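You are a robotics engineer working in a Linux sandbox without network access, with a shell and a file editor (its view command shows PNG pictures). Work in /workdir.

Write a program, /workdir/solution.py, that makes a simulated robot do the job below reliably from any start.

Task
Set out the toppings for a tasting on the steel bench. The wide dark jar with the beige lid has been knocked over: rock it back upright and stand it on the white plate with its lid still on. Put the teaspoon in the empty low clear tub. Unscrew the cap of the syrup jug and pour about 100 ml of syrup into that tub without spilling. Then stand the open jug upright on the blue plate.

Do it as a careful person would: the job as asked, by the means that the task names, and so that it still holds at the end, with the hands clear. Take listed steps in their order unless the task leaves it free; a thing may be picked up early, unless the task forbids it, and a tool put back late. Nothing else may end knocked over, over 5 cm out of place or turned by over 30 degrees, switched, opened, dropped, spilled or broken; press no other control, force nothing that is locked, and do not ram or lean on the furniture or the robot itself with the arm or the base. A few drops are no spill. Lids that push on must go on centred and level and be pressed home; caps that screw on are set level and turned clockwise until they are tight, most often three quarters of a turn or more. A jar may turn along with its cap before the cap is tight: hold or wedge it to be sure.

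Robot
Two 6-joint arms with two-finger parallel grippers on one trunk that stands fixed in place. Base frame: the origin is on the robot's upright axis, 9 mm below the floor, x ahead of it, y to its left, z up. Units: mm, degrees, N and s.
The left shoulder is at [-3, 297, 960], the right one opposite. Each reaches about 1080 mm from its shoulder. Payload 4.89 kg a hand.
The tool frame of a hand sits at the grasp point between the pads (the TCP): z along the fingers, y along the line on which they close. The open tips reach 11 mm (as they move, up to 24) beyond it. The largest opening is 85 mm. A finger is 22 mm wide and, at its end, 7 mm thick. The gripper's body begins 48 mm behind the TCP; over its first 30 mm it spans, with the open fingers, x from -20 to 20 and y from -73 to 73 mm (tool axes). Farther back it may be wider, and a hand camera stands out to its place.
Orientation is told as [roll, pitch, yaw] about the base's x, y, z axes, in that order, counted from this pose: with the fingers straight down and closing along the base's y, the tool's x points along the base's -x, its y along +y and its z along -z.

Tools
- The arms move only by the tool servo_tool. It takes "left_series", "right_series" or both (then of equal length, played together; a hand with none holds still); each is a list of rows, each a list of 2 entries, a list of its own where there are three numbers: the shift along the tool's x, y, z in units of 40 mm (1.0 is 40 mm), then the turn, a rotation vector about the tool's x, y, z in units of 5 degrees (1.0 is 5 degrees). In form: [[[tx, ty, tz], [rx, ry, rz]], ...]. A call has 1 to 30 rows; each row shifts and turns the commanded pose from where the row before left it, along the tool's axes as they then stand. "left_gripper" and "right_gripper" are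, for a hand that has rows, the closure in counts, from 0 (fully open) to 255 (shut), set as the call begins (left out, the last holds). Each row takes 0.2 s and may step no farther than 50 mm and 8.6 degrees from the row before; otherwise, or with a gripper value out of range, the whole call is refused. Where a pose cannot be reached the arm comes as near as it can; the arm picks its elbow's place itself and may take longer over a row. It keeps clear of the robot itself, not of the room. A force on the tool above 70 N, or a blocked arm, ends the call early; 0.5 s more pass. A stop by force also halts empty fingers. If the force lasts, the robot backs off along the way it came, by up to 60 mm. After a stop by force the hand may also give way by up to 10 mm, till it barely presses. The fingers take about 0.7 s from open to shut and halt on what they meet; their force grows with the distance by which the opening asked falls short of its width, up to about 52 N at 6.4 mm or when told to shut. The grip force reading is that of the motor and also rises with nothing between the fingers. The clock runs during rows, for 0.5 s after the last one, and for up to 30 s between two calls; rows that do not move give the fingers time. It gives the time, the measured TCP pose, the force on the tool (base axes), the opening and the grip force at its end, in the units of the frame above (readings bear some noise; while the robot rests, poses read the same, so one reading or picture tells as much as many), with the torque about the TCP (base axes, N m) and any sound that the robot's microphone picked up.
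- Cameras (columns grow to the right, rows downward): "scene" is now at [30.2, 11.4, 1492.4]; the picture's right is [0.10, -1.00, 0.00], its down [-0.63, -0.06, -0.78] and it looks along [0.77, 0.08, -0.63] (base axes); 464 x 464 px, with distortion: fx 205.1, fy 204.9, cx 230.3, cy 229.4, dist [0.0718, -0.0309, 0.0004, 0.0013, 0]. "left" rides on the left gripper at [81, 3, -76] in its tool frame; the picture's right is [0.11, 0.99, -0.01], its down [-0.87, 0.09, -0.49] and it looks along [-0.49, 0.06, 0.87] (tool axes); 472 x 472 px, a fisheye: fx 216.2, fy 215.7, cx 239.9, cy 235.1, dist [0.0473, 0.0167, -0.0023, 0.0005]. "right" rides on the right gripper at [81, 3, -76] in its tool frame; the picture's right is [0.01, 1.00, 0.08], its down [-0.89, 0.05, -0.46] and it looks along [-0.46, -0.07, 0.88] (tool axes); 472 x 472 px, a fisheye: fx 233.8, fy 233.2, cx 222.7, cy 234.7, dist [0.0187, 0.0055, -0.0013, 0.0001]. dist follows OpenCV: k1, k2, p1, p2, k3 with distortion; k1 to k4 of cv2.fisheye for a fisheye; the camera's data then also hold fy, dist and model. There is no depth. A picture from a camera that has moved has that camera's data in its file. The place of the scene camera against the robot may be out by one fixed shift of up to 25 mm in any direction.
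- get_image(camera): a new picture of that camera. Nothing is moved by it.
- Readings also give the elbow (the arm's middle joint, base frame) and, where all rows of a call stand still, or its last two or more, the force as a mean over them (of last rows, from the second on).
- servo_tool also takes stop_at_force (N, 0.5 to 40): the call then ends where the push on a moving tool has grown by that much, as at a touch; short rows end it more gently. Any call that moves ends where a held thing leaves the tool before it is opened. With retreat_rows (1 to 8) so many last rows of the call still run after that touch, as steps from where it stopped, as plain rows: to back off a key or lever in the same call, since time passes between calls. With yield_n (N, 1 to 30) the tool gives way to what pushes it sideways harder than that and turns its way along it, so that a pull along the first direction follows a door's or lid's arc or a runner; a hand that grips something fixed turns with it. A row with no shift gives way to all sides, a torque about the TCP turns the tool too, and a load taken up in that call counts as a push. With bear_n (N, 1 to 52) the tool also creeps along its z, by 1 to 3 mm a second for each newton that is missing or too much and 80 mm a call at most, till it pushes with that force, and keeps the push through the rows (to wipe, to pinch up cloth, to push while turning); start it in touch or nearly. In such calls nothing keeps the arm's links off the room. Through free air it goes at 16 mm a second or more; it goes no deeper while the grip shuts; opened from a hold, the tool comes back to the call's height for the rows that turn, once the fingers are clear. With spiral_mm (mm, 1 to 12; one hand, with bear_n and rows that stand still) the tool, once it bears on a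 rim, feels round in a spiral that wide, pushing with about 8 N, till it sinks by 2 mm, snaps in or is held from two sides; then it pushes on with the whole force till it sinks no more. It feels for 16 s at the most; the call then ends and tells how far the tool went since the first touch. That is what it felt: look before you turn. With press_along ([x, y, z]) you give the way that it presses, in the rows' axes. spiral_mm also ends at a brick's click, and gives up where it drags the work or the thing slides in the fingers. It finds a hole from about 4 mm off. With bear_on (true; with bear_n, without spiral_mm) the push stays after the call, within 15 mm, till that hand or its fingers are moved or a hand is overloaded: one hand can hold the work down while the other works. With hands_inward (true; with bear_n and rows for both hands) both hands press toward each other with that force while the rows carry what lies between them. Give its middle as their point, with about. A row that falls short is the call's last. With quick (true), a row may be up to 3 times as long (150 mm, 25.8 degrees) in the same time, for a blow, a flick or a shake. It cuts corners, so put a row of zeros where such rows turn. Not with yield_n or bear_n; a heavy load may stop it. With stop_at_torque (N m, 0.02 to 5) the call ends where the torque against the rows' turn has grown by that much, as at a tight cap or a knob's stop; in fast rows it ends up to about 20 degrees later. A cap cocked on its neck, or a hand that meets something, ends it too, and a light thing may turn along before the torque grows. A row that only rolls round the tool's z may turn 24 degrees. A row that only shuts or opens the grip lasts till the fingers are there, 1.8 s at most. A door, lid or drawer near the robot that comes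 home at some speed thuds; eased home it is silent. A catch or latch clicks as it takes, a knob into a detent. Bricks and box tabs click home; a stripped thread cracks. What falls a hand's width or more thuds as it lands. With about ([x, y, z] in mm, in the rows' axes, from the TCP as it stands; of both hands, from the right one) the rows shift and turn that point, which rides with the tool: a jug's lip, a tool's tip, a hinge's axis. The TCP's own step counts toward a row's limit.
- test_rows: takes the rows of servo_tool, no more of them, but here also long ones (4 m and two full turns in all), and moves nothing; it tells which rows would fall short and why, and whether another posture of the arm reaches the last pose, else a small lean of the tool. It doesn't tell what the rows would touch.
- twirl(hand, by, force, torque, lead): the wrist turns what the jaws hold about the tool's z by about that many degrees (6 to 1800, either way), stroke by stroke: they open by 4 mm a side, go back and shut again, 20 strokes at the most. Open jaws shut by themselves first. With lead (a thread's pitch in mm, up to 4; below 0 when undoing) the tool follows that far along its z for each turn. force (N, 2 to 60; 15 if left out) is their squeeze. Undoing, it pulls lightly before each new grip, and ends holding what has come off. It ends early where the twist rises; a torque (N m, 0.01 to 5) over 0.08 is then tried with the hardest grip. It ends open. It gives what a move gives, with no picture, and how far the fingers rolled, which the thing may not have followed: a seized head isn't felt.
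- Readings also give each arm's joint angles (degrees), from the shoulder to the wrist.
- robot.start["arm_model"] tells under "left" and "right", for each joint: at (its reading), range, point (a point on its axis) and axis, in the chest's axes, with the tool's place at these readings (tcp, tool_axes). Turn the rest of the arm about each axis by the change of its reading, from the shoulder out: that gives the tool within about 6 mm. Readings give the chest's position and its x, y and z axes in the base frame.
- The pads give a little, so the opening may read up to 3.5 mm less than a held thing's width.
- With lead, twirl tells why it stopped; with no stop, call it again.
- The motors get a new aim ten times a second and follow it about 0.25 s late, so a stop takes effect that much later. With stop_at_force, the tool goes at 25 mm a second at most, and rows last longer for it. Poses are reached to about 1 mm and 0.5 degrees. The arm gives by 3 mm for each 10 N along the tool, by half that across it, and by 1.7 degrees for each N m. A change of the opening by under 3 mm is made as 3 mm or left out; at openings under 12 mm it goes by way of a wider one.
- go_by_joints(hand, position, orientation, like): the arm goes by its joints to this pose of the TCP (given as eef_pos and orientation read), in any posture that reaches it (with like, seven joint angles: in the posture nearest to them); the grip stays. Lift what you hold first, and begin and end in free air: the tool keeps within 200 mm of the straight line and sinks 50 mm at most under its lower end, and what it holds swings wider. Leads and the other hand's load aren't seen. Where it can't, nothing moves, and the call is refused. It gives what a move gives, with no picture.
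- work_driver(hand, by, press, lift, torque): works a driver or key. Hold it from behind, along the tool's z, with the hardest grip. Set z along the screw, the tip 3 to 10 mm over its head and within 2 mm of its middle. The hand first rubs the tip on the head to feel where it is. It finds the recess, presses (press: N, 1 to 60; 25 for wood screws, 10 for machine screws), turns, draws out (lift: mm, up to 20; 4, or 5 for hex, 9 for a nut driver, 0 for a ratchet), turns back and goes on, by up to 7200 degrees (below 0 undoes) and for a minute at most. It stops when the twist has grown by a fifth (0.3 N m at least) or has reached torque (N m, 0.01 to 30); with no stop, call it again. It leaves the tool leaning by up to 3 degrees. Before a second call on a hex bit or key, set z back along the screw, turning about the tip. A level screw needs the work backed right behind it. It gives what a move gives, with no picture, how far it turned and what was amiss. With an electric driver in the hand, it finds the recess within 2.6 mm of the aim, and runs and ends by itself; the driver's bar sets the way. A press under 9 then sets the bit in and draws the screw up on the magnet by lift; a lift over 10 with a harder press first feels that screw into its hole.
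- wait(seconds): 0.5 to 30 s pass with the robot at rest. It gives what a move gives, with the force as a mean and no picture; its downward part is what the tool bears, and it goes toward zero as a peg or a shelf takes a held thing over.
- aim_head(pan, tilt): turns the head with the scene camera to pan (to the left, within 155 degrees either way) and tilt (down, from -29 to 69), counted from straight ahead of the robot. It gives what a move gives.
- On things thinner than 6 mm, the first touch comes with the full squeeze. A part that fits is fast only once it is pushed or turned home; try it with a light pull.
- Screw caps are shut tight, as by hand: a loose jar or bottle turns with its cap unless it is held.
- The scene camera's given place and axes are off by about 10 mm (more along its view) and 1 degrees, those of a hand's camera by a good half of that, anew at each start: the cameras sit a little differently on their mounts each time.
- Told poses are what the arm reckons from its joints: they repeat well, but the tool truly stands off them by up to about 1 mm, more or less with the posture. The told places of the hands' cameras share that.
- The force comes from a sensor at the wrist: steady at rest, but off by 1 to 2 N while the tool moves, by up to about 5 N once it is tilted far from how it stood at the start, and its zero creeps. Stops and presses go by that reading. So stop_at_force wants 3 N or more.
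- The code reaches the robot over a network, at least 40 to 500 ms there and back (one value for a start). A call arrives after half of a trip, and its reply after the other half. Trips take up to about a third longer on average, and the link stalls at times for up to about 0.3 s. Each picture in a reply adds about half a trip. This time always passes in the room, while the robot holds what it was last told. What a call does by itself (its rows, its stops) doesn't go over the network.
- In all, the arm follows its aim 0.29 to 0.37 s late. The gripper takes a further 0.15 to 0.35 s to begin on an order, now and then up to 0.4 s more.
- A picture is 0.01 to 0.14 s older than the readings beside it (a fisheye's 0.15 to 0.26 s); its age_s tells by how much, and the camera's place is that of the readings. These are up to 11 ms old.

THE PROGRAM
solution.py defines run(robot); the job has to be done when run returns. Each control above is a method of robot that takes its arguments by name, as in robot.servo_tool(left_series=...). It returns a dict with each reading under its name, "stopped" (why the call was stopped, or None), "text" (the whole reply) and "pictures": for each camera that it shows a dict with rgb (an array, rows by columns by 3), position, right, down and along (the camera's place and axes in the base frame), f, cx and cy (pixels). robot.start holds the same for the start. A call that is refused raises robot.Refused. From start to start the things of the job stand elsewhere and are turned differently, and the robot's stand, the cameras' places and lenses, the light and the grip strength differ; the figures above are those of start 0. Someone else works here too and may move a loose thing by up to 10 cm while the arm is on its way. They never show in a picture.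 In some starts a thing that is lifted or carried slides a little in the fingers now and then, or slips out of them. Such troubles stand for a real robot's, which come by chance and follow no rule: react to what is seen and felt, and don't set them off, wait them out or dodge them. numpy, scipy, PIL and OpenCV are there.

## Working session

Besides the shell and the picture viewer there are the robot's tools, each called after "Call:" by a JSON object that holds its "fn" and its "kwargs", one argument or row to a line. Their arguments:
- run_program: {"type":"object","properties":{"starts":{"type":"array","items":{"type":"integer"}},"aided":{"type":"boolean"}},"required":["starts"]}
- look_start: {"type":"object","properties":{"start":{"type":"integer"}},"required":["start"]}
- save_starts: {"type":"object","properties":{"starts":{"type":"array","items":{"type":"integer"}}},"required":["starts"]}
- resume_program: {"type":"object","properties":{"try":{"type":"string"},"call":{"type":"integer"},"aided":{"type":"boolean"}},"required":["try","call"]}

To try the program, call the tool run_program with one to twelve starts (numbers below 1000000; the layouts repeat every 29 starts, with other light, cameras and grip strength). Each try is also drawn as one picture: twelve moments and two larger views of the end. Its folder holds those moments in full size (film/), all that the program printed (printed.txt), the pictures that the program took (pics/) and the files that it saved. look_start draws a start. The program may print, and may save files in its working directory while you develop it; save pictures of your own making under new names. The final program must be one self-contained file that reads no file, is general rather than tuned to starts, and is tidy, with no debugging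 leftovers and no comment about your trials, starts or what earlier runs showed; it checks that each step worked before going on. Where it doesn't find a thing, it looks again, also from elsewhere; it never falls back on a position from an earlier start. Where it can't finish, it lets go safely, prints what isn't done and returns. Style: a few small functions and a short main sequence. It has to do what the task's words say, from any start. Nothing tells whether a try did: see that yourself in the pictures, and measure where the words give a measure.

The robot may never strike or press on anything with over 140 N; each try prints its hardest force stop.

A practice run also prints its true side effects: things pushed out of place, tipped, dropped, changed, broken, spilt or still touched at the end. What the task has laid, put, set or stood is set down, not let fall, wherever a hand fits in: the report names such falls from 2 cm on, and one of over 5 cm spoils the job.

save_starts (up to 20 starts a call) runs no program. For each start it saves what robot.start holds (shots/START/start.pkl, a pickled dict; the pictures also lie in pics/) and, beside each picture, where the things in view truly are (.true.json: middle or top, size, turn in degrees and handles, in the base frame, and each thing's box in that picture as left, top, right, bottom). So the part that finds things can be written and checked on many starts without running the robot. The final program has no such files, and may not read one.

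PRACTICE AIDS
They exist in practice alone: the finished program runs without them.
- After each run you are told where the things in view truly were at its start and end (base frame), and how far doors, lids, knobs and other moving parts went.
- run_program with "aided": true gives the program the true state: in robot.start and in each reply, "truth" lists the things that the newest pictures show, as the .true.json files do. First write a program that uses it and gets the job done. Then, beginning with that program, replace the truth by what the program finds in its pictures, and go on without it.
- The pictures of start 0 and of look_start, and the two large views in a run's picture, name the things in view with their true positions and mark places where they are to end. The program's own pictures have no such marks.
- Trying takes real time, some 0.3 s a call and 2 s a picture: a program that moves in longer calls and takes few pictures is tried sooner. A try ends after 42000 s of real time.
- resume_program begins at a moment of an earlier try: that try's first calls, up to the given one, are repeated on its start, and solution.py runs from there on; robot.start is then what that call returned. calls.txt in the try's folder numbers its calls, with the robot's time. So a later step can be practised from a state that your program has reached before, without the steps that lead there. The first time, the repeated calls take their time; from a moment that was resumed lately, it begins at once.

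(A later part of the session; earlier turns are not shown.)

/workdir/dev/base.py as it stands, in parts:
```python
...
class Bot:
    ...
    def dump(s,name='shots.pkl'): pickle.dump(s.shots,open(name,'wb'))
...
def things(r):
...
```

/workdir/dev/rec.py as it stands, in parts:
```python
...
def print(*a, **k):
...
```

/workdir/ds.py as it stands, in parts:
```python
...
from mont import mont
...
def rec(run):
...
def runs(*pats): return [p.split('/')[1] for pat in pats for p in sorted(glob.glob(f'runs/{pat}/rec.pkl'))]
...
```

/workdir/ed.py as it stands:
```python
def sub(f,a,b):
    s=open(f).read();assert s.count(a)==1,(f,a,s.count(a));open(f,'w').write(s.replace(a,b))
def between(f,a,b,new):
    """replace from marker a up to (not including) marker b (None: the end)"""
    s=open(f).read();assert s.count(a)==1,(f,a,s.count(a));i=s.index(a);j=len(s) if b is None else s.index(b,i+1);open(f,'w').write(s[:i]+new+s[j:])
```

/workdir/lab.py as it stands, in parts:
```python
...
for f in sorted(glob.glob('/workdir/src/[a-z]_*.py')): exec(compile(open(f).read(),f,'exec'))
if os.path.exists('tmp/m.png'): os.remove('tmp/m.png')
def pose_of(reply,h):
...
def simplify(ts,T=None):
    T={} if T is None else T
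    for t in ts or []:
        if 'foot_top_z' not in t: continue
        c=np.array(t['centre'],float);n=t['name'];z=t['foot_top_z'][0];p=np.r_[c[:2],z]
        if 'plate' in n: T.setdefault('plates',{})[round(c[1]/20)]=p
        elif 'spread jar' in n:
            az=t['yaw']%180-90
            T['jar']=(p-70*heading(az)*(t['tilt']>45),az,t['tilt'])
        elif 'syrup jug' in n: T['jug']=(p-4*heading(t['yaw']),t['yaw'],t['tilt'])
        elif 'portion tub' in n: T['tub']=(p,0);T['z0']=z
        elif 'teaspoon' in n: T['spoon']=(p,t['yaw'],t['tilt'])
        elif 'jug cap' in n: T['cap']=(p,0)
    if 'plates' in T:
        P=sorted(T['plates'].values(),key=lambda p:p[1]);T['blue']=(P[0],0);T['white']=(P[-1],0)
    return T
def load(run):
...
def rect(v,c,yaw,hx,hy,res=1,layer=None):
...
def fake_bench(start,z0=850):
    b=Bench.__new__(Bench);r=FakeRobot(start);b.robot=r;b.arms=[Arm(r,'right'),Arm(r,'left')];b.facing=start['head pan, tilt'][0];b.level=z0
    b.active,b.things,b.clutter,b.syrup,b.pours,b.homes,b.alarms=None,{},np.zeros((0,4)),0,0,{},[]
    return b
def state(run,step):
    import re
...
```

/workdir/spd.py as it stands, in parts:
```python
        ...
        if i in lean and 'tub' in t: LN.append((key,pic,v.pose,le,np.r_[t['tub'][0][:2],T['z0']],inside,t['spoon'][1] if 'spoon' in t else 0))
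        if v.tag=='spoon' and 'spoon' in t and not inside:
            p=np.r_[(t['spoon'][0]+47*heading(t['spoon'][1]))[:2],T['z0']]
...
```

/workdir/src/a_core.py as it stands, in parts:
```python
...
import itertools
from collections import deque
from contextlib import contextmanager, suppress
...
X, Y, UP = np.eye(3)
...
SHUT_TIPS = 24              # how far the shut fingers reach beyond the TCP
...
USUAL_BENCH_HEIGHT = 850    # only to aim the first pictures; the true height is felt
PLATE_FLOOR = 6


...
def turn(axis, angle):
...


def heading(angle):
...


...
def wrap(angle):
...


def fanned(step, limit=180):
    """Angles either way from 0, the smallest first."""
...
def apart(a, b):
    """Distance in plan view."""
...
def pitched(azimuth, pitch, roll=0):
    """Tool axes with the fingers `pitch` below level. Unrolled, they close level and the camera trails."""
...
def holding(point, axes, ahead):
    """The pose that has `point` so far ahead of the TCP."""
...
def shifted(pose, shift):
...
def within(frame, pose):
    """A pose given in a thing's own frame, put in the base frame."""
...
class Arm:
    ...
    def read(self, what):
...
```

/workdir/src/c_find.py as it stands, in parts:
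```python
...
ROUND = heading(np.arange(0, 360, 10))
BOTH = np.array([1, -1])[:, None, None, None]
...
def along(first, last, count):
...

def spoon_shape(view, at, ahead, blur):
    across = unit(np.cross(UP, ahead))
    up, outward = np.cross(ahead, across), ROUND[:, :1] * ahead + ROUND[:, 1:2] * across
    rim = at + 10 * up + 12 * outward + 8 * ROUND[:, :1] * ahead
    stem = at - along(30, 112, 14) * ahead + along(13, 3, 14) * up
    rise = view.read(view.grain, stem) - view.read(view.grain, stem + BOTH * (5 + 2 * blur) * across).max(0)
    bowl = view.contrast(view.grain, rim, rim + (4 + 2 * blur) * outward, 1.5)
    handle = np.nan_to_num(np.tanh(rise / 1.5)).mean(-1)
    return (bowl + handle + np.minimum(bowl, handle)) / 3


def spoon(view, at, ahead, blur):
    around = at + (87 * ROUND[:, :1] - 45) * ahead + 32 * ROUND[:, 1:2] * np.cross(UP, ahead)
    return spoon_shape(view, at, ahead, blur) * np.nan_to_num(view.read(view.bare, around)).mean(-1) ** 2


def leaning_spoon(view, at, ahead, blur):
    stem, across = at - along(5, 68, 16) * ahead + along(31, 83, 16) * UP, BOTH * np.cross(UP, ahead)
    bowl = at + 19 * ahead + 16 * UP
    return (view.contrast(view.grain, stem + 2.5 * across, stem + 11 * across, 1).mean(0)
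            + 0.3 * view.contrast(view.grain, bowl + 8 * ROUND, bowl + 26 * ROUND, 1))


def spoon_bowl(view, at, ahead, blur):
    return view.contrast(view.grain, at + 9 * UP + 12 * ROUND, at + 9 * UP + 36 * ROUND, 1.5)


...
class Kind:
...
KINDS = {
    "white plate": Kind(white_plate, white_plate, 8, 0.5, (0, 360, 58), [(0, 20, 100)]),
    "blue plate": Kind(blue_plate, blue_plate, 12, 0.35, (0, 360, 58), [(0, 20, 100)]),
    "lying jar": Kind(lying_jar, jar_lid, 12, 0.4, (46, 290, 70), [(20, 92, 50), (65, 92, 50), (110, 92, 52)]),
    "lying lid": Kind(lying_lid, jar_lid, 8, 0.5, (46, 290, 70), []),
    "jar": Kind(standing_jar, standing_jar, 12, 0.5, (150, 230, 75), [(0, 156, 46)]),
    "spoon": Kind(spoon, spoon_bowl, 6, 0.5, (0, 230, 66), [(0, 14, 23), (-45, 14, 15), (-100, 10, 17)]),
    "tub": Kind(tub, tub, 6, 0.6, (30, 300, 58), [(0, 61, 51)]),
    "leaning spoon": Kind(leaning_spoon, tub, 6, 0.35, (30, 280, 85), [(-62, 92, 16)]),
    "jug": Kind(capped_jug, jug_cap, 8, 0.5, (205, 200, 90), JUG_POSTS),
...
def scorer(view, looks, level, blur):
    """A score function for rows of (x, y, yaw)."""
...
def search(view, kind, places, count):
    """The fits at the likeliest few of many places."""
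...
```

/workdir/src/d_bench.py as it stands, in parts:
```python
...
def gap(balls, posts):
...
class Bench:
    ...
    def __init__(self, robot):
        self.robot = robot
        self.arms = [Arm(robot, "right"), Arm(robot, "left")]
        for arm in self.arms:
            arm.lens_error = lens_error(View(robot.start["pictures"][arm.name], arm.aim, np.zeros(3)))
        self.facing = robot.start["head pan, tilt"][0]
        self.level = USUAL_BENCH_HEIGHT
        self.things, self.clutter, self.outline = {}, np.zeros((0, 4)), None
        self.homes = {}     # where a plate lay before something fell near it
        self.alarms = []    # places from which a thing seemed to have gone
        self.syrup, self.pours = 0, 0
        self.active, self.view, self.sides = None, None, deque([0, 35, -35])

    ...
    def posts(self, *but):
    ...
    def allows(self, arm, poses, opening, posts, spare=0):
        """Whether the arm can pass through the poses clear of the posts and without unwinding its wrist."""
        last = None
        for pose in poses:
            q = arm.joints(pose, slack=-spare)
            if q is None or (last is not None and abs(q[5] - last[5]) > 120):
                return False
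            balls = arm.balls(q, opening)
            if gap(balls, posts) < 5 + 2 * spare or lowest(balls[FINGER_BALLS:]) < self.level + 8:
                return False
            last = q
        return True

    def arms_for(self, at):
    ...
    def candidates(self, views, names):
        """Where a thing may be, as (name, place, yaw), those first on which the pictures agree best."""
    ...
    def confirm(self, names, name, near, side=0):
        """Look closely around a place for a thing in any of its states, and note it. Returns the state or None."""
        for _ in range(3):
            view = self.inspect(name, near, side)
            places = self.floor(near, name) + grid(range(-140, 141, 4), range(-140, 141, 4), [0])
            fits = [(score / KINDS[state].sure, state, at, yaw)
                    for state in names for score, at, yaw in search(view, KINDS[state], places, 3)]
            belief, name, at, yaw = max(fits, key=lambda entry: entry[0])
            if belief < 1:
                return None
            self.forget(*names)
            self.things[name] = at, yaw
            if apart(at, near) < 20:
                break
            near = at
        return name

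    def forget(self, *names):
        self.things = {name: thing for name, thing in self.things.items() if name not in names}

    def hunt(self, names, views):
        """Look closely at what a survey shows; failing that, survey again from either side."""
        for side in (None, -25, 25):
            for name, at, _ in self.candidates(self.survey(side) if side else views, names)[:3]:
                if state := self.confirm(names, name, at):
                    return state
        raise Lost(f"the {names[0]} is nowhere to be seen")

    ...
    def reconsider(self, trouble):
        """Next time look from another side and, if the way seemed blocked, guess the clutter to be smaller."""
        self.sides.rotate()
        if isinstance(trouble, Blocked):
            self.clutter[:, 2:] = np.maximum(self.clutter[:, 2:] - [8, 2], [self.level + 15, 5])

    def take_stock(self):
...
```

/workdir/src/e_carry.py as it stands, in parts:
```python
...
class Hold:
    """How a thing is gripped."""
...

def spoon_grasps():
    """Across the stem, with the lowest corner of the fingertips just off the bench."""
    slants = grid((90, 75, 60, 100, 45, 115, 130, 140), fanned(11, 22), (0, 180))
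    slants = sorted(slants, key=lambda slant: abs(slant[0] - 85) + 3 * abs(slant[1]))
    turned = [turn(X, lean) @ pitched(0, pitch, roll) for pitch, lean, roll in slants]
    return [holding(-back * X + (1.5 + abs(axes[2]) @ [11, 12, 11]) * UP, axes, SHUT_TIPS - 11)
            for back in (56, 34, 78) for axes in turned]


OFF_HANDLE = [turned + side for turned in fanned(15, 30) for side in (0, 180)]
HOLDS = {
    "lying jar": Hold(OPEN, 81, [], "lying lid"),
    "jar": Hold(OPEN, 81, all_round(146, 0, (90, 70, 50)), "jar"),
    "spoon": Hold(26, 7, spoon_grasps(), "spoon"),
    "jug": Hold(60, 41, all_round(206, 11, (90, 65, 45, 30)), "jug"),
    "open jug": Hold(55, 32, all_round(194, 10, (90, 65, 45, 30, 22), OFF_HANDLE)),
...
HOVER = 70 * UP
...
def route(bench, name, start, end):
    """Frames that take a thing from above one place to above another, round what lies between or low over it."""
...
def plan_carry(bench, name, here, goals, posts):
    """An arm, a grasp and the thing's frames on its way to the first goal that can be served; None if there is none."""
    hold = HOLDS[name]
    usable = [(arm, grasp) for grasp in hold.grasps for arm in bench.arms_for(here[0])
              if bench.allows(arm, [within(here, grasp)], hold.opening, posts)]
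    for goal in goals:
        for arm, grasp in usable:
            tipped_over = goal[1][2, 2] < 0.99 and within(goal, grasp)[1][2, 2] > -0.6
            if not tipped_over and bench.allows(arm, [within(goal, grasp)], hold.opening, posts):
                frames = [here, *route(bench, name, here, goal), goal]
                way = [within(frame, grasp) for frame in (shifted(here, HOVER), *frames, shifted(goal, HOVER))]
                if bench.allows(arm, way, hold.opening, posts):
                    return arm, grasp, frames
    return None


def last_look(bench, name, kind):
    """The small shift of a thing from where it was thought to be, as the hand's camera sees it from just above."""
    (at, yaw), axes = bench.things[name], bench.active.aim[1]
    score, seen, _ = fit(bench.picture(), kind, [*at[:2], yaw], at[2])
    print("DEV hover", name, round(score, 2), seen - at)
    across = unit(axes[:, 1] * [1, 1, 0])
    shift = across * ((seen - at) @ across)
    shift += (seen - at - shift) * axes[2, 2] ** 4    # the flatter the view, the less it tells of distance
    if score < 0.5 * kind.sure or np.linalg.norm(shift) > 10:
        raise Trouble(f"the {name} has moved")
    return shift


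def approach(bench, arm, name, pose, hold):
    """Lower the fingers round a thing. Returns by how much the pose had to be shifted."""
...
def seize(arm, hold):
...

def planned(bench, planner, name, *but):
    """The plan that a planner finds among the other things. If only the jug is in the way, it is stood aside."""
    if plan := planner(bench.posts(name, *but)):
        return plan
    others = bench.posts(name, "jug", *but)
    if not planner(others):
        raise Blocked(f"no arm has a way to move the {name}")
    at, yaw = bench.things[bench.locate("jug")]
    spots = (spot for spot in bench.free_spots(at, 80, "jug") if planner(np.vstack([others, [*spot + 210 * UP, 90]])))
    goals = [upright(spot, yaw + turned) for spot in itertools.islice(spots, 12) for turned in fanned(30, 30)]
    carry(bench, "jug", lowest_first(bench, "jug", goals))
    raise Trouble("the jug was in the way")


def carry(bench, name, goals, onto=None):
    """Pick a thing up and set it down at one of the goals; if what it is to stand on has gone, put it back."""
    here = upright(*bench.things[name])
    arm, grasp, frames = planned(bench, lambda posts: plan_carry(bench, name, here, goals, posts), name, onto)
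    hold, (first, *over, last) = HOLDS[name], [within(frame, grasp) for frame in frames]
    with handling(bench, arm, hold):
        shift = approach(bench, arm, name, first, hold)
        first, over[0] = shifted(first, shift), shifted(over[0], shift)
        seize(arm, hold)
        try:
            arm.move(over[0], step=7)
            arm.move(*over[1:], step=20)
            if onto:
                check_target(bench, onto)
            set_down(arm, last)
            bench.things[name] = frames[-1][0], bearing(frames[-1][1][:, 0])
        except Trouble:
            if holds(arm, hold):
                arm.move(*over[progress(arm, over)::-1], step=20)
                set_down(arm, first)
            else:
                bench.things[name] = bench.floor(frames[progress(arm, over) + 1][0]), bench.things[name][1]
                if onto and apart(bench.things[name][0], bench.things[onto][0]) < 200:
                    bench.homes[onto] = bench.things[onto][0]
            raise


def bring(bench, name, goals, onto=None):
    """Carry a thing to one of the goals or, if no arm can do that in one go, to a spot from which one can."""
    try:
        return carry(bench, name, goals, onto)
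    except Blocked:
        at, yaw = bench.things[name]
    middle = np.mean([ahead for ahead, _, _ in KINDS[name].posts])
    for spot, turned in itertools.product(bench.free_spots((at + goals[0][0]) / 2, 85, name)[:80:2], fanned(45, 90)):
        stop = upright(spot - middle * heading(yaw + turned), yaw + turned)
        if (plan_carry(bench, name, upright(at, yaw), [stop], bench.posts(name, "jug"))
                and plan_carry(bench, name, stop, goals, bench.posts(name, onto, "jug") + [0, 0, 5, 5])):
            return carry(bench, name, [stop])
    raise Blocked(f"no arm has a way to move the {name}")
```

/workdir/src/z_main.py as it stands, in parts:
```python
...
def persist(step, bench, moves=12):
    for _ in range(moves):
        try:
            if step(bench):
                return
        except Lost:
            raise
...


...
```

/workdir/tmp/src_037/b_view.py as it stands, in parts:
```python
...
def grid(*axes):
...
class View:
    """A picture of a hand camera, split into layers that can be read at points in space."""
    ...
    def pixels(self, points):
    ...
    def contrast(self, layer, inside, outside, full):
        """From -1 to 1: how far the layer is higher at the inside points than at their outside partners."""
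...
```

```bash
cd /workdir && python3 - <<'EOF'
from ed import *
between('src/c_find.py','def leaning_spoon','def spoon_bowl','''def leaning_spoon(view, at, ahead, blur):
    stem, across = at - along(5, 55, 12) * ahead + along(31, 72, 12) * UP, BOTH * np.cross(UP, ahead)
    bowl = at + 19 * ahead + 16 * UP
    return (0.6 * view.contrast(view.grain, stem + 2.5 * across, stem + 11 * across, 1).mean(0)
            + 0.4 * view.contrast(view.grain, bowl + 8 * ROUND, bowl + 26 * ROUND, 1))


''')
sub('src/c_find.py','Kind(leaning_spoon, tub, 6, 0.35,','Kind(leaning_spoon, tub, 6, 0.37,')
EOF
python3 ln.py | head -1; cat > sp2.py <<'EOF'
exec(open('lab.py').read())
S,LN=pickle.load(open('tmp/spoons.pkl','rb'))
def V(pic,pose,le): return View({**pic,'rgb':cv2.imdecode(pic['rgb'],1)},pose,le)
def bare(view,at,ahead):
    around = at + (87 * ROUND[:, :1] - 45) * ahead + 32 * ROUND[:, 1:2] * np.cross(UP, ahead)
    return np.nan_to_num(view.read(view.bare, around)).mean(-1)
R=[]
K=KINDS['spoon']
for key,pic,pose,le,p,yaw,tilt in S:
    v=V(pic,pose,le)
    ends=np.array([[p+22*heading(yaw),p-117*heading(yaw)]]);c,r=v.pixels(ends)
    whole=bool(((c>3)&(c<468)&(r>3)&(r<468)&(np.hypot(c-236,r-236)<255)).all())
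    F=search(v,K,p+grid(range(-140,141,4),range(-140,141,4),[0]),6)
    f=lambda x:(float(scorer(v,spoon_shape,p[2],max(1.2,np.linalg.norm(v.eye-x[1])/140))(np.array([[*x[1][:2],x[2]]]))[0]),float(bare(v,x[1][None,None],heading(x[2])[None,None])[0]),apart(x[1],p),abs(wrap(x[2]-yaw)))
    R.append((key,whole,tilt,np.linalg.norm(v.eye-p),[f(x) for x in F]))
pickle.dump(R,open('tmp/spr.pkl','wb'))
EOF
time python3 sp2.py; cat > sp3.py <<'EOF'
import pickle,numpy as np
R=pickle.load(open('tmp/spr.pkl','rb'))
good=lambda x:x[2]<14 and x[3]<15
for name,g in dict(sq=lambda s,b:s*b*b,lin=lambda s,b:s*b,tol=lambda s,b:s*min(1,b+.2)**2,tol3=lambda s,b:s*min(1,b+.3)**2).items():
    T=[(max([g(*x[:2]) for x in F if good(x)]+[0]),max([g(*x[:2]) for x in F if not good(x)]+[0]),k,t) for k,w,t,d,F in R if w]
    Fa=sorted((max([g(*x[:2]) for x in F if not good(x)]+[0]),k,w) for k,w,t,d,F in R)
    print(name,len(T),'true q',np.quantile([t[0] for t in T],[.02,.05,.1,.2,.5]).round(2),'false q',np.quantile([f[0] for f in Fa],[.5,.9,.97,.99,1]).round(2),'wrong best',[(t[2],t[3],round(t[0],2),round(t[1],2)) for t in T if t[1]>t[0]])
print('rank',np.bincount([next((i for i,x in enumerate(F) if good(x)),6) for k,w,t,d,F in R if w]))
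print([(k,w,[(round(x[0]*x[1]**2,2),round(x[2]),round(x[3])) for x in F if not good(x) and x[0]*x[1]**2>.42]) for k,w,t,d,F in R if any(not good(x) and x[0]*x[1]**2>.42 for x in F)])
EOF
python3 sp3.py
```

```text
leaning_spoon true 26 [(0.55, 10, '40_5:26'), (0.58, 10, '44_5:40'), (0.59, 13, '40_1:26')] yawerr 13 false [(0.16, '44_12:35'), (0.17, '44_12:25'), (0.18, '44_12:58')]
sq 330 true q [0.   0.   0.32 0.44 0.62] false q [0.32 0.41 0.48 0.57 0.63] wrong best [('43_105:40', 13, 0, 0.2), ('43_105:47', 13, 0, 0.22), ('43_105:56', 13, 0, 0.23), ('44_0:29', 176, 0, 0.29), ('44_0:31', 176, 0, 0.29), ('44_0:32', 176, 0.43, 0.43), ('44_105:27', 13, 0, 0.2), ('44_105:33', 13, 0, 0.27), ('44_105:35', 13, 0, 0.32), ('44_105:43', 13, 0, 0.27), ('44_4:9', 0, 0, 0.58), ('44_4:17', 176, 0.38, 0.38), ('44_4:18', 176, 0.33, 0.39), ('44_4:26', 150, 0.37, 0.46), ('44_4:28', 150, 0, 0.31), ('44_4:30', 150, 0, 0.31), ('44_4:31', 150, 0.39, 0.46), ('44_4:37', 18, 0, 0.55), ('44_4:40', 18, 0, 0.6), ('44_4:46', 13, 0, 0.32), ('44_4:47', 13, 0, 0.31), ('44_4:48', 13, 0, 0.35), ('44_9:18', 13, 0, 0.48), ('44_9:19', 13, 0, 0.53), ('44_9:23', 18, 0, 0.54), ('44_9:24', 18, 0, 0.63), ('44_9:25', 18, 0, 0.25), ('44_9:26', 18, 0, 0.63), ('44_9:27', 18, 0, 0.56), ('44_9:31', 5, 0, 0.56), ('44_9:32', 5, 0, 0.47), ('44_9:33', 5, 0, 0.34)]
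lin 330 true q [0.   0.   0.39 0.51 0.66] false q [0.35 0.44 0.51 0.62 0.64] wrong best [('43_105:40', 13, 0, 0.26), ('43_105:47', 13, 0, 0.28), ('43_105:56', 13, 0, 0.28), ('44_0:29', 176, 0, 0.33), ('44_0:31', 176, 0, 0.34), ('44_105:27', 13, 0, 0.24), ('44_105:33', 13, 0, 0.36), ('44_105:35', 13, 0, 0.39), ('44_105:43', 13, 0, 0.38), ('44_4:9', 0, 0, 0.63), ('44_4:17', 176, 0.43, 0.46), ('44_4:18', 176, 0.42, 0.47), ('44_4:26', 150, 0.41, 0.52), ('44_4:28', 150, 0, 0.38), ('44_4:30', 150, 0, 0.37), ('44_4:31', 150, 0.43, 0.53), ('44_4:37', 18, 0, 0.6), ('44_4:40', 18, 0, 0.62), ('44_4:46', 13, 0, 0.41), ('44_4:47', 13, 0, 0.39), ('44_4:48', 13, 0, 0.42), ('44_9:18', 13, 0, 0.51), ('44_9:19', 13, 0, 0.59), ('44_9:23', 18, 0, 0.56), ('44_9:24', 18, 0, 0.64), ('44_9:25', 18, 0, 0.31), ('44_9:26', 18, 0, 0.63), ('44_9:27', 18, 0, 0.61), ('44_9:31', 5, 0, 0.59), ('44_9:32', 5, 0, 0.51), ('44_9:33', 5, 0, 0.41)]
tol 330 true q [0.   0.   0.42 0.57 0.7 ] false q [0.38 0.5  0.58 0.65 0.69] wrong best [('43_105:40', 13, 0, 0.32), ('43_105:47', 13, 0, 0.35), ('43_105:48', 13, 0, 0.0), ('43_105:54', 13, 0, 0.0), ('43_105:56', 13, 0, 0.34), ('44_0:29', 176, 0, 0.38), ('44_0:31', 176, 0, 0.41), ('44_105:27', 13, 0, 0.29), ('44_105:33', 13, 0, 0.44), ('44_105:35', 13, 0, 0.47), ('44_105:43', 13, 0, 0.44), ('44_4:9', 0, 0, 0.69), ('44_4:17', 176, 0.49, 0.56), ('44_4:18', 176, 0.52, 0.56), ('44_4:26', 150, 0.46, 0.59), ('44_4:28', 150, 0, 0.48), ('44_4:30', 150, 0, 0.46), ('44_4:31', 150, 0.48, 0.6), ('44_4:32', 150, 0.54, 0.56), ('44_4:37', 18, 0, 0.66), ('44_4:40', 18, 0, 0.64), ('44_4:46', 13, 0, 0.5), ('44_4:47', 13, 0, 0.49), ('44_4:48', 13, 0, 0.51), ('44_6:45', 13, 0.47, 0.48), ('44_9:18', 13, 0, 0.57), ('44_9:19', 13, 0, 0.66), ('44_9:23', 18, 0, 0.61), ('44_9:24', 18, 0, 0.64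), ('44_9:25', 18, 0, 0.39), ('44_9:26', 18, 0, 0.63), ('44_9:27', 18, 0, 0.67), ('44_9:31', 5, 0, 0.62), ('44_9:32', 5, 0, 0.56), ('44_9:33', 5, 0, 0.51)]
tol3 330 true q [0.   0.   0.44 0.57 0.7 ] false q [0.39 0.54 0.61 0.65 0.69] wrong best [('43_105:40', 13, 0, 0.34), ('43_105:47', 13, 0, 0.35), ('43_105:48', 13, 0, 0.0), ('43_105:54', 13, 0, 0.0), ('43_105:56', 13, 0, 0.38), ('44_0:29', 176, 0, 0.38), ('44_0:31', 176, 0, 0.41), ('44_105:27', 13, 0, 0.29), ('44_105:33', 13, 0, 0.48), ('44_105:35', 13, 0, 0.47), ('44_105:43', 13, 0, 0.54), ('44_4:9', 0, 0, 0.69), ('44_4:17', 176, 0.49, 0.56), ('44_4:18', 176, 0.54, 0.56), ('44_4:26', 150, 0.46, 0.59), ('44_4:28', 150, 0, 0.48), ('44_4:30', 150, 0, 0.46), ('44_4:31', 150, 0.48, 0.6), ('44_4:32', 150, 0.54, 0.56), ('44_4:37', 18, 0, 0.66), ('44_4:40', 18, 0, 0.64), ('44_4:46', 13, 0, 0.53), ('44_4:47', 13, 0, 0.49), ('44_4:48', 13, 0, 0.51), ('44_6:44', 13, 0.51, 0.61), ('44_6:45', 13, 0.47, 0.59), ('44_9:18', 13, 0, 0.57), ('44_9:19', 13, 0, 0.66), ('44_9:23', 18, 0, 0.61), ('44_9:24', 18, 0, 0.64), ('44_9:25', 18, 0, 0.39), ('44_9:26', 18, 0, 0.63), ('44_9:27', 18, 0, 0.67), ('44_9:31', 5, 0, 0.62), ('44_9:32', 5, 0, 0.56), ('44_9:33', 5, 0, 0.51)]
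rank [300   0   0   0   0   0  30]
[('40_17:36', True, [(0.43, 87, 179)]), ('40_19:9', True, [(0.43, 88, 173)]), ('40_19:30', True, [(0.47, 92, 169), (0.47, 92, 169)]), ('40_19:31', True, [(0.5, 90, 173), (0.5, 90, 173)]), ('40_24:9', True, [(0.47, 94, 174)]), ('40_3:30', True, [(0.42, 67, 177)]), ('40_5:22', True, [(0.44, 94, 179)]), ('41_2:9', True, [(0.47, 92, 173), (0.47, 92, 172)]), ('41_24:9', True, [(0.48, 93, 174), (0.48, 93, 174)]), ('43_106:9', True, [(0.45, 88, 173)]), ('44_0:22', True, [(0.48, 98, 177)]), ('44_0:32', True, [(0.43, 95, 178)]), ('44_0:38', True, [(0.43, 88, 178)]), ('44_113:91', True, [(0.42, 90, 172)]), ('44_12:26', True, [(0.43, 93, 175)]), ('44_12:31', True, [(0.43, 96, 175)]), ('44_2:64', True, [(0.42, 93, 177)]), ('44_2:68', True, [(0.43, 93, 177)]), ('44_4:9', True, [(0.58, 14, 3)]), ('44_4:26', True, [(0.46, 105, 178)]), ('44_4:31', True, [(0.46, 106, 178)]), ('44_4:37', True, [(0.55, 16, 1)]), ('44_4:40', True, [(0.6, 15, 4), (0.45, 101, 174)]), ('44_5:34', True, [(0.42, 90, 172)]), ('44_6:17', True, [(0.44, 105, 176)]), ('44_9:18', True, [(0.46, 22, 2), (0.48, 43, 1)]), ('44_9:19', True, [(0.53, 19, 1), (0.53, 18, 1)]), ('44_9:23', True, [(0.54, 35, 1), (0.52, 18, 2)]), ('44_9:24', True, [(0.63, 41, 3)]), ('44_9:26', True, [(0.63, 41, 4)]), ('44_9:27', True, [(0.56, 18, 2)]), ('44_9:31', True, [(0.56, 16, 0)]), ('44_9:32', True, [(0.47, 21, 1)])]
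real	1m4.874s
user	1m45.369s
sys	0m0.174s
```

```bash
cd /workdir && cat > sp4.py <<'EOF'
exec(open('lab.py').read())
S,LN=pickle.load(open('tmp/spoons.pkl','rb'))
def V(pic,pose,le): return View({**pic,'rgb':cv2.imdecode(pic['rgb'],1)},pose,le)
ims=[];lab=[]
for want in sys.argv[1:]:
    key,pic,pose,le,p,yaw,tilt=next(s for s in S if s[0]==want);v=V(pic,pose,le);c=p-45*heading(yaw)+9*UP
    a=rect(v,c,yaw,120,40,.5);g=np.uint8(np.clip(np.nan_to_num(rect(v,c,yaw,120,40,.5,v.grain))*70+40,0,255));g=cv2.cvtColor(g,cv2.COLOR_GRAY2BGR)
    cv2.ellipse(g,(240+90,80),(40,24),0,0,360,(0,0,255));cv2.line(g,(270,80),(106,80),(0,0,255))
    cv2.putText(a,f'{key} t{tilt}',(2,16),0,.6,(0,0,255),2);ims.append(np.vstack([a,g]))
cv2.imwrite('tmp/m.png',np.vstack([np.hstack(ims[i:i+3]) for i in range(0,len(ims),3)]))
EOF
python3 sp4.py 44_9:24 44_9:19 44_4:40 44_4:26 44_4:47 44_0:29 44_105:35 44_4:9 44_6:44
```

```text
(no output)
```

View /workdir/tmp/m.png

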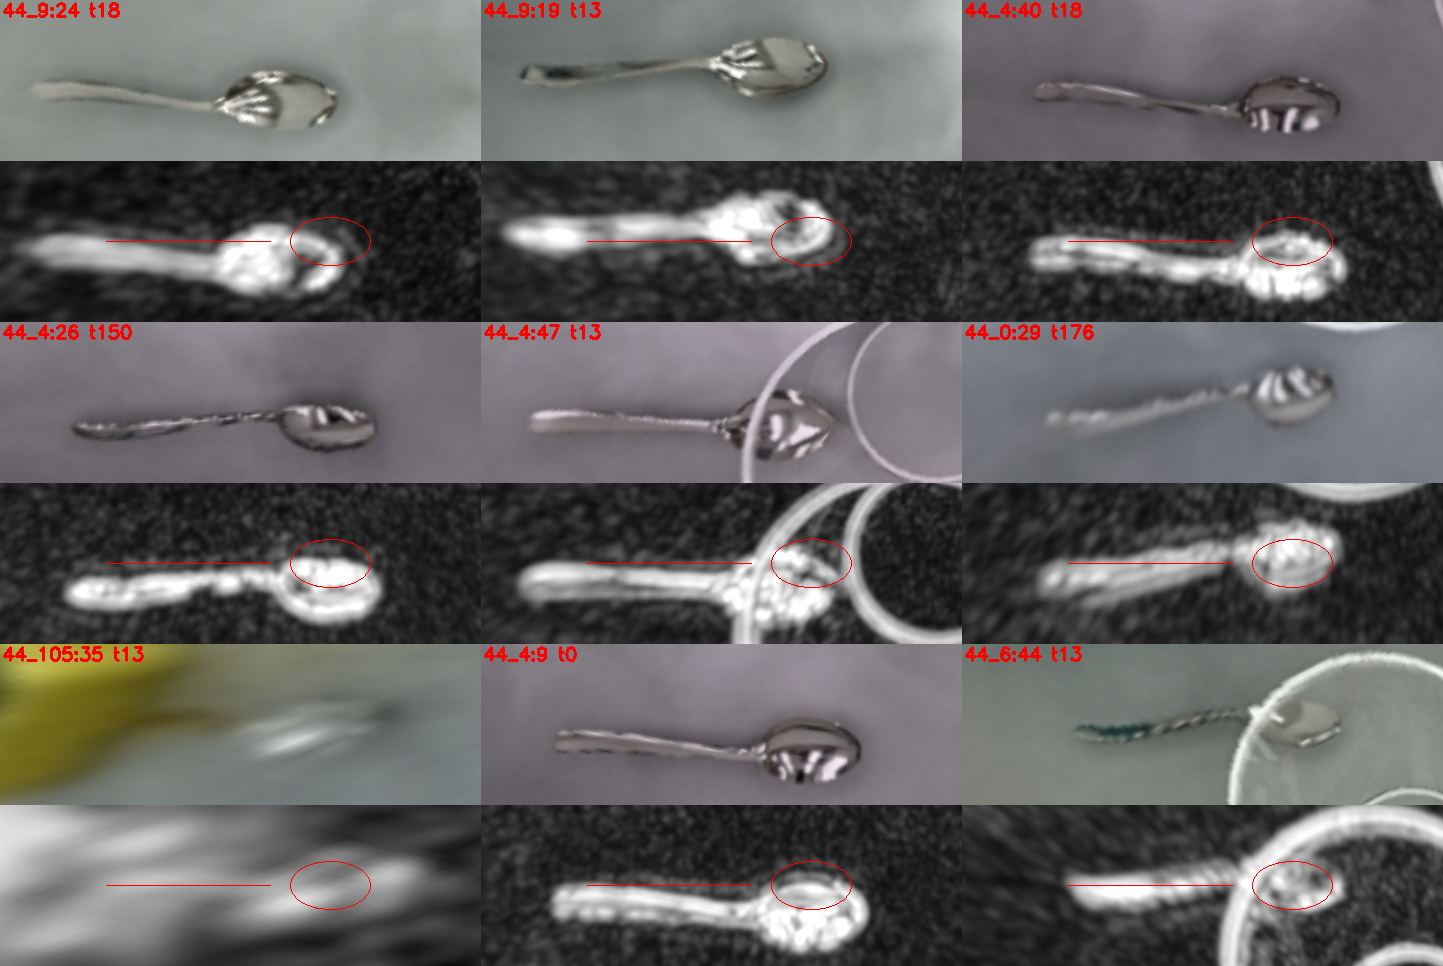

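```bash
cd /workdir && python3 - <<'EOF'
from ed import *
sub('lab.py',"T['tub']=(p,0);T['z0']=z","T['tub']=(p,0);T.setdefault('z0',z)")
sub('spd.py',"if v.tag=='spoon' and","key+={'spoon':'','hover spoon':'H'}.get(v.tag,'T')\n        if (v.tag in('spoon','hover spoon') or i in lean and 'spoon' in t and 'tub' in t and apart(t['spoon'][0],t['tub'][0])<140) and")
sub('sp3.py',"for name,g in","R0=R\nfor kind in '','H','T':\n  R=[r for r in R0 if r[0].lstrip('0123456789_:')==kind];print(kind)\n  for name,g in")
sub('sp3.py',",tol3=lambda s,b:s*min(1,b+.3)**2","")
sub('sp3.py',"if t[1]>t[0]])","if t[1]>max(t[0],.35)])")
between('sp3.py',"print('rank'",None,"")
EOF
python3 spd.py; python3 sp2.py; python3 sp3.py
```

```text
501 133

sq 330 true q [0.   0.36 0.43 0.5  0.68] false q [0.32 0.41 0.46 0.51 0.55] wrong best [('44_0:32', 176, 0.43, 0.43)]
lin 330 true q [0.   0.4  0.48 0.55 0.69] false q [0.34 0.43 0.47 0.51 0.55] wrong best [('44_105:33', 13, 0, 0.36), ('44_105:35', 13, 0, 0.39), ('44_105:43', 13, 0, 0.38), ('44_4:28', 150, 0.4, 0.41)]
tol 330 true q [0.   0.43 0.53 0.61 0.71] false q [0.37 0.47 0.53 0.56 0.58] wrong best [('44_0:29', 176, 0, 0.38), ('44_0:31', 176, 0, 0.41), ('44_105:33', 13, 0, 0.44), ('44_105:35', 13, 0, 0.47), ('44_105:43', 13, 0, 0.44), ('44_4:28', 150, 0.41, 0.45), ('44_4:30', 150, 0.46, 0.47), ('44_6:45', 13, 0.47, 0.48)]
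H
sq 90 true q [0.61 0.63 0.66 0.7  0.79] false q [0.22 0.37 0.4  0.41 0.42] wrong best []
lin 90 true q [0.61 0.63 0.68 0.72 0.79] false q [0.3  0.38 0.41 0.42 0.42] wrong best []
tol 90 true q [0.61 0.64 0.68 0.72 0.8 ] false q [0.33 0.41 0.43 0.44 0.49] wrong best []
T
sq 35 true q [0.41 0.46 0.53 0.58 0.69] false q [0.37 0.47 0.48 0.49 0.5 ] wrong best []
lin 35 true q [0.5  0.55 0.59 0.63 0.72] false q [0.38 0.48 0.5  0.53 0.54] wrong best []
tol 35 true q [0.58 0.65 0.66 0.67 0.79] false q [0.4  0.49 0.54 0.59 0.62] wrong best []
```

```bash
cd /workdir && cat > sv2.py <<'EOF'
exec(open('lab.py').read())
def lin(view, at, ahead, blur):
    around = at + (87 * ROUND[:, :1] - 45) * ahead + 32 * ROUND[:, 1:2] * np.cross(UP, ahead)
    return spoon_shape(view, at, ahead, blur) * np.nan_to_num(view.read(view.bare, around)).mean(-1)
sq=spoon
for r in runs('037_*','040_*','041_*','043_*'):
    V,T=load(r);d=rec(r);b=fake_bench(d['start'],T['z0']);views=V[:5];T0={};o=[]
    for v in views: simplify(v.e['truth'],T0)
    p=T0['spoon'][0]+47*heading(T0['spoon'][1])
    for f in(sq,lin):
        KINDS['spoon'].looks=f
        c=b.candidates(views,['spoon']);o.append(next((i for i,x in enumerate(c) if apart(x[1],p)<110),None))
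    print(r[9:],o,end='; ')
EOF
python3 sv2.py
```

```text
1 [0, 0]; 12 [0, 0]; 14 [0, 0]; 15 [0, 0]; 16 [1, 1]; 17 [0, 0]; 24 [0, 0]; 3 [0, 0]; 4 [0, 0]; 5 [0, 0]; 6 [0, 0]; 8 [1, 1]; 1 [0, 0]; 12 [0, 0]; 13 [0, 0]; 17 [1, 2]; 18 [0, 0]; 19 [0, 0]; 20 [0, 0]; 24 [0, 0]; 25 [0, 0]; 3 [0, 0]; 5 [0, 0]; 6 [0, 0]; 14 [0, 0]; 2 [0, 0]; 22 [0, 0]; 24 [0, 0]; 105 [0, 0]; 106 [0, 0]; 108 [0, 0]; 113 [0, 0]; 114 [0, 0]; 116 [0, 0]; 123 [0, 0]; 125 [0, 0]; 126 [0, 0]; 
```

```bash
cd /workdir && python3 - <<'EOF'
from ed import *
sub('src/c_find.py',"around)).mean(-1) ** 2","around)).mean(-1)")
sub('src/c_find.py',"6, 0.5, (0, 230, 66)","6, 0.48, (0, 250, 84)")
between('src/d_bench.py',"            if belief < 1:\n","    def forget",'''            if belief >= 1:
                self.forget(*names)
                self.things[name] = at, yaw
            if belief < 0.7 or apart(at, near) < 20:
                break
            near = at
        return name if belief >= 1 else None

''')
sub('src/d_bench.py',"names)[:3]:","names)[:4]:")
sub('src/d_bench.py',"if gap(balls, posts) < 5 + 2 * spare or","if gap(balls, posts) < self.margin + 2 * spare or")
sub('src/d_bench.py',"""        self.syrup, self.pours = 0, 0
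""","""        self.margin = MARGIN
        self.misses = Counter()
        self.syrup, self.pours = 0, 0
""")
sub('src/a_core.py',"import deque","import Counter, deque")
sub('src/a_core.py',"PLATE_FLOOR = 6\n","MARGIN = 5                  # between the spheres round an arm and the things on the bench\nPLATE_FLOOR = 6\n")
sub('src/d_bench.py','''guess the clutter to be smaller."""''','''plan with less room to spare."""''')
sub('src/d_bench.py',"""        if isinstance(trouble, Blocked):
""","""        if isinstance(trouble, Blocked):
            self.margin = max(self.margin - 3, -10)
""")
sub('src/z_main.py',"    for _ in range(moves):\n","    bench.margin = MARGIN\n    for _ in range(moves):\n")
between('src/e_carry.py','def spoon_grasps','OFF_HANDLE =','''def spoon_grasps():
    """Across the stem, with the lowest corner of the fingertips on the bench."""
    ways = grid((90, 75, 60, 100, 45, 115, 130, 140), fanned(11, 22), (0, 180), (56, 36, 78, 98))
    for pitch, lean, roll, back in sorted(ways, key=lambda way: abs(way - [85, 0, 0, 52]) @ [1, 3, 0, 1.5]):
        axes = turn(X, lean) @ pitched(0, pitch, roll)
        yield holding(-back * X + abs(axes[2]) @ [11, 14, 11] * UP, axes, SHUT_TIPS - 11)


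''')
sub('src/e_carry.py','Hold(26, 7, spoon_grasps(), "spoon")','Hold(26, 6, list(spoon_grasps()), "spoon")')
between('src/e_carry.py','''    hold = HOLDS[name]
    usable''','def last_look','''    hold = HOLDS[name]
    usable = [(arm, grasp) for grasp in sorted(hold.grasps, key=lambda grasp: bench.misses[id(grasp)])
              for arm in bench.arms_for(here[0]) if bench.allows(arm, [within(here, grasp)], hold.opening, posts)]
    for goal in goals:
        around = posts[apart(posts, goal[0]) > 20]
        for arm, grasp in usable:
            tipped_over = goal[1][2, 2] < 0.99 and within(goal, grasp)[1][2, 2] > -0.6
            if not tipped_over and bench.allows(arm, [within(goal, grasp)], hold.opening, around):
                frames = [here, *route(bench, name, here, goal), goal]
                way = [within(frame, grasp) for frame in (shifted(here, HOVER), *frames, shifted(goal, HOVER))]
                if bench.allows(arm, way, hold.opening, around):
                    return arm, grasp, frames
    return None


''')
sub('src/e_carry.py',"def planned(bench, planner, name, *but):","def planned(bench, planner, name):")
sub('src/e_carry.py',"planner(bench.posts(name, *but))","planner(bench.posts(name))")
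sub('src/e_carry.py','others = bench.posts(name, "jug", *but)','others = bench.posts(name, "jug")')
sub('src/e_carry.py',"goals, posts), name, onto)","goals, posts), name)")
sub('src/e_carry.py','bench.posts(name, onto, "jug") + [0, 0, 5, 5]','bench.posts(name, "jug") + [0, 0, 5, 5]')
sub('src/e_carry.py',"""        shift = approach(bench, arm, name, first, hold)
        first, over[0] = shifted(first, shift), shifted(over[0], shift)
        seize(arm, hold)
""","""        bench.misses[id(grasp)] += 1
        shift = approach(bench, arm, name, first, hold)
        first, over[0] = shifted(first, shift), shifted(over[0], shift)
        seize(arm, hold)
        bench.misses.clear()
""")
sub('lab.py',"    return b\ndef state","    b.margin,b.misses,b.sides=5,Counter(),deque([0,35,-35])\n    return b\ndef state")
EOF
cat plan_test.py; cat > fs.py <<'EOF'
exec(open('lab.py').read())
o=[]
for r in runs('043_*','044_start1','044_start105'):
    V,T=load(r);K=KINDS['spoon'];sp=None
    for i,v in enumerate(V):
        sp=v.T.get('spoon',[sp])[0]
        if v.tag in('pour','survey') or v.tag.startswith('target') or sp is None: continue
        z=v.pose[1][:,2];c=v.eye+z*(T['z0']-v.eye[2])/z[2]
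        F=[f for f in search(v,K,c+grid(range(-200,201,5),range(-200,201,5),[0]),4) if apart(f[1],sp)>130]
        if F: f=max(F,key=lambda f:f[0]);o.append((round(float(f[0]),2),f'{int(r[:3])}_{r[9:]}:{i}',v.tag,f[1][:2].round()))
print(len(o),sorted(o,key=lambda x:-x[0])[:8])
EOF
python3 fs.py
```

```text
"""planner on true layouts, no simulator"""
exec(open('lab.py').read())
import truth as TR
EDGE=pickle.load(open('tmp/edges.pkl','rb'))
def setup(s,seed=None):
    T=simplify(TR.truth(s));st=pickle.load(open(f'shots/{s}/start.pkl','rb'))
    if not all(k in T for k in('jar','jug','tub','spoon','white')) or len(T['plates'])<2: return None
    b=fake_bench(st,T['z0']);f=lambda k:np.r_[T[k][0][:2],T['z0']]
    b.things={'white plate':(f('white'),0),'blue plate':(f('blue'),0),('lying jar' if T['jar'][2]>45 else 'jar'):(f('jar'),T['jar'][1]),'jug':(f('jug'),T['jug'][1]),'tub':(f('tub'),0),'spoon':(f('spoon')+47*heading(T['spoon'][1]),T['spoon'][1])}
    b.draw_outline(*EDGE[s])
    if seed:
        rng=np.random.default_rng(seed*100+s)
        for n in list(b.things):
            for k in range(20):
                at,yaw=b.things[n];at=at+rng.uniform(0,70)*heading(rng.uniform(0,360));yaw=yaw+(rng.uniform(-15,15) if 'jar' in n else rng.uniform(-180,180))
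                P=posts_of(n,at,yaw);P[:,2]=b.level
                if gap(P,b.posts(n))>15 and cv2.pointPolygonTest(b.outline,at[:2],True)>P[0,3]: b.things[n]=at,yaw;break
        b.draw_outline(*EDGE[s])
    return b
LOG=[]
def carry(bench,name,goals,onto=None):
    plan=planned(bench,lambda posts:plan_carry(bench,name,upright(*bench.things[name]),goals,posts),name,onto)
    arm,g,fr=plan;bench.active=arm
    LOG.append(f"{name}>{(onto or '')[:3]}({arm.name[0]} p{np.degrees(np.arcsin(-g[1][2,2].clip(-1,1))):.0f} h{fr[1][0][2]-bench.level:.0f} d{apart(fr[0][0],fr[-1][0]):.0f})")
    bench.things[name]=fr[-1][0]+np.r_[np.random.normal(0,1.5,2),0],bearing(fr[-1][1][:,0])+np.random.normal(0,3)
_rock=rock_upright
def rock_upright(bench):
    plan=planned(bench,lambda posts:plan_rocking(bench,posts),'lying jar')
    at,yaw=bench.things.pop('lying jar');bench.things['jar']=plan[2],yaw;R=plan[1][0][1]
    LOG.append(f"rock({plan[0].name[0]} p{np.degrees(np.arcsin(-R[2,2])):.0f} d{apart(at,plan[2]):.0f})")
def unscrew(bench,rest):
    rest=bench.floor(plan_unscrew(bench,rest)[1][0])
    bench.things['open jug']=bench.things.pop('jug');bench.things['cap']=rest+np.r_[np.random.normal(0,1,2),0],0
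    LOG.append('unscrew')
def pour(bench,*a):
    rest=bench.things['cap'][0];arm,st=plan_pour(bench,rest,'open jug');bench.syrup=100
    LOG.append(f"pour({arm.name[0]} az{bearing(bench.things['tub'][0]-rest)-bench.facing:.0f} p{st} d{apart(rest,bench.things['open jug'][0]):.0f})")
def find_tub(b):
    if 'spoon' in b.things and b.things['spoon'][0][2]>b.level+5: b.things['leaning spoon']=b.things['tub'][0],b.things.pop('spoon')[1]+np.random.normal(0,8)
def _locate(b,*names): return next(n for n in names if n in b.things)
Bench.locate=_locate;Bench.view=property(lambda b:b)
if 'pour_syrup' not in globals():
    def pour_syrup(b): pour(b);return True
    def stand_jug(b): return on_plate(b,'open jug','blue plate')
if __name__=='__main__':
    bad=n=0
    for seed in eval(sys.argv[1]):
        for s in TR.starts():
            b=setup(s,seed);LOG.clear();t=time.time()
            if b is None: continue
            try:
                for step in(stand_jar,put_spoon,open_syrup,pour_syrup,stand_jug):
                    for k in range(6):
                        try:
                            if step(b):break
                        except Trouble as e:
                            if 'in the way' not in str(e): raise
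                    else: raise Trouble('loop')
                ok=''
            except Trouble as e: ok='FAIL '+str(e);bad+=1
            n+=1
            if ok or not seed: print(seed,s,'%.0fs'%(time.time()-t),*LOG,ok,flush=True)
    print(bad,'of',n)
421 [(0.61, '43_113:20', 'tub', array([636., -14.])), (0.61, '43_113:34', 'tub', array([641., -65.])), (0.61, '43_113:36', 'tub', array([640., -62.])), (0.61, '43_113:39', 'tub', array([640., -65.])), (0.61, '43_113:42', 'tub', array([641., -59.])), (0.61, '43_126:32', 'hover jug', array([595.,  77.])), (0.6, '43_113:23', 'hover spoon', array([1081., -362.])), (0.59, '43_105:29', 'put_spoon', array([ 621., -695.]))]
```

```bash
cd /workdir && python3 - <<'EOF'
from ed import *
sub('plan_test.py',"goals,posts),name,onto)","goals,posts),name)")
sub('fs.py',"v.tag,f[1][:2].round()))","v.tag,f[1][:2].round(),rect(v,f[1]-45*heading(f[2]),f[2],140,50,.8)))")
between('fs.py',"print(len(o)",None,"""o.sort(key=lambda x:-x[0]);print(len(o),np.quantile([x[0] for x in o],[.5,.8,.9,.95,.99,1]))
seen=[];ims=[]
for x in o:
    k=(x[1].split(':')[0],tuple(x[3]//80))
    if k in seen or len(ims)==20: continue
    seen.append(k);cv2.putText(x[4],f'{x[0]} {x[1]}',(2,16),0,.6,(0,0,255),2);ims.append(x[4])
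cv2.imwrite('tmp/m.png',np.vstack([np.hstack(ims[i:i+4]) for i in range(0,20,4)]))
""")
EOF
python3 fs.py
```

```text
421 [0.33 0.44 0.5  0.55 0.61 0.61]
```

View /workdir/tmp/m.png

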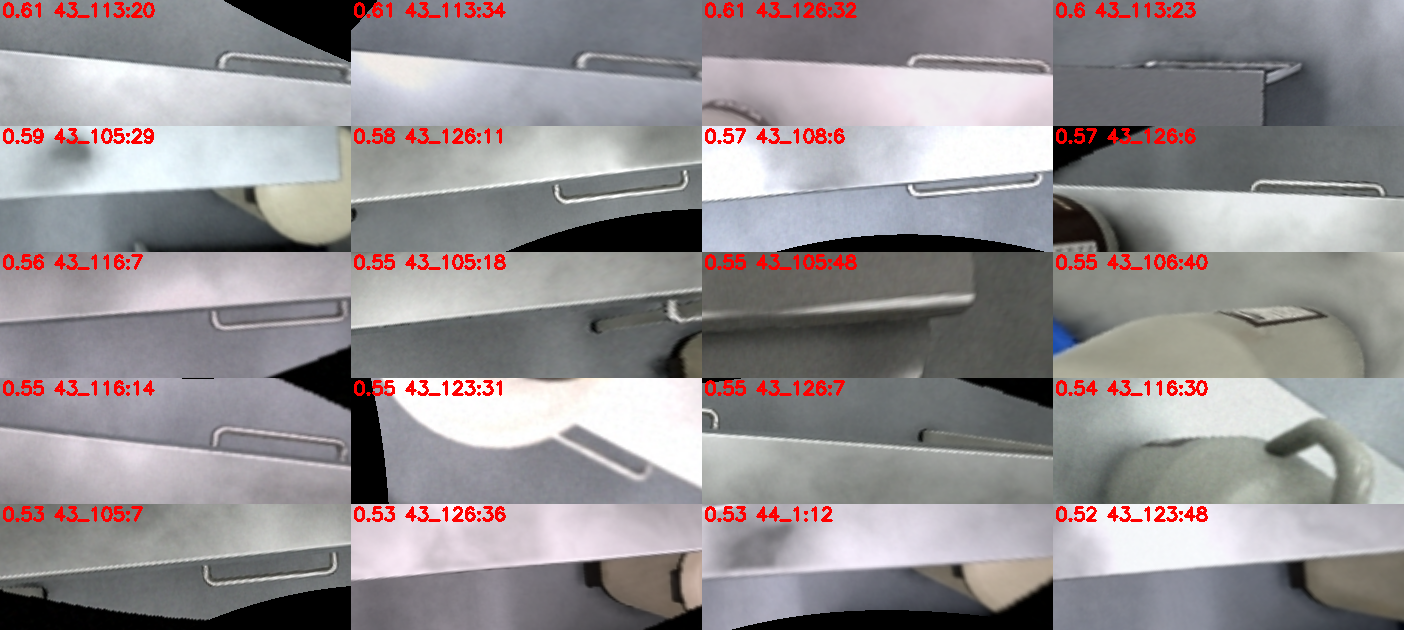

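```bash
cd /workdir && python3 - <<'EOF'
from ed import *
between('src/c_find.py','def spoon_shape','def leaning_spoon','''def spoon(view, at, ahead, blur):
    across = np.cross(UP, ahead)
    lengthwise, crosswise = ROUND[:, :1] * ahead, ROUND[:, 1:2] * across
    rim, stem = at + 10 * UP + 20 * lengthwise + 12 * crosswise, at - along(30, 112, 14) * ahead + along(13, 3, 14) * UP
    beside = stem + BOTH * (5 + 2 * blur) * across
    bowl = view.contrast(view.grain, rim, rim + (4 + 2 * blur) * (lengthwise + crosswise), 1.5)
    handle = np.nan_to_num(np.tanh((view.read(view.grain, stem) - view.read(view.grain, beside).max(0)) / 1.5)).mean(-1)
    alone = np.nan_to_num(view.read(view.bare, at - 45 * ahead + 87 * lengthwise + 32 * crosswise)).mean(-1)
    one_sided = view.contrast(view.grey, *beside, 0.3) ** 2
    return (bowl + handle + np.minimum(bowl, handle)) / 3 * alone * (1 - one_sided)


''')
sub('sp2.py',"scorer(v,spoon_shape,","scorer(v,spoon,")
sub('sp3.py',"dict(sq=lambda s,b:s*b*b,lin=lambda s,b:s*b,tol=lambda s,b:s*min(1,b+.2)**2)","dict(now=lambda s,b:s)")
EOF
python3 sp2.py; python3 sp3.py; python3 fs.py
```

```text
now 330 true q [0.   0.36 0.44 0.52 0.66] false q [0.33 0.41 0.47 0.49 0.55] wrong best [('44_105:33', 13, 0, 0.36), ('44_105:35', 13, 0, 0.38), ('44_105:43', 13, 0, 0.38), ('44_2:92', 5, 0.36, 0.37)]
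H
now 90 true q [0.55 0.58 0.6  0.64 0.73] false q [0.24 0.36 0.39 0.42 0.43] wrong best []
T
now 35 true q [0.44 0.5  0.53 0.61 0.71] false q [0.32 0.45 0.48 0.49 0.5 ] wrong best []
421 [0.25 0.32 0.36 0.4  0.51 0.57]
```

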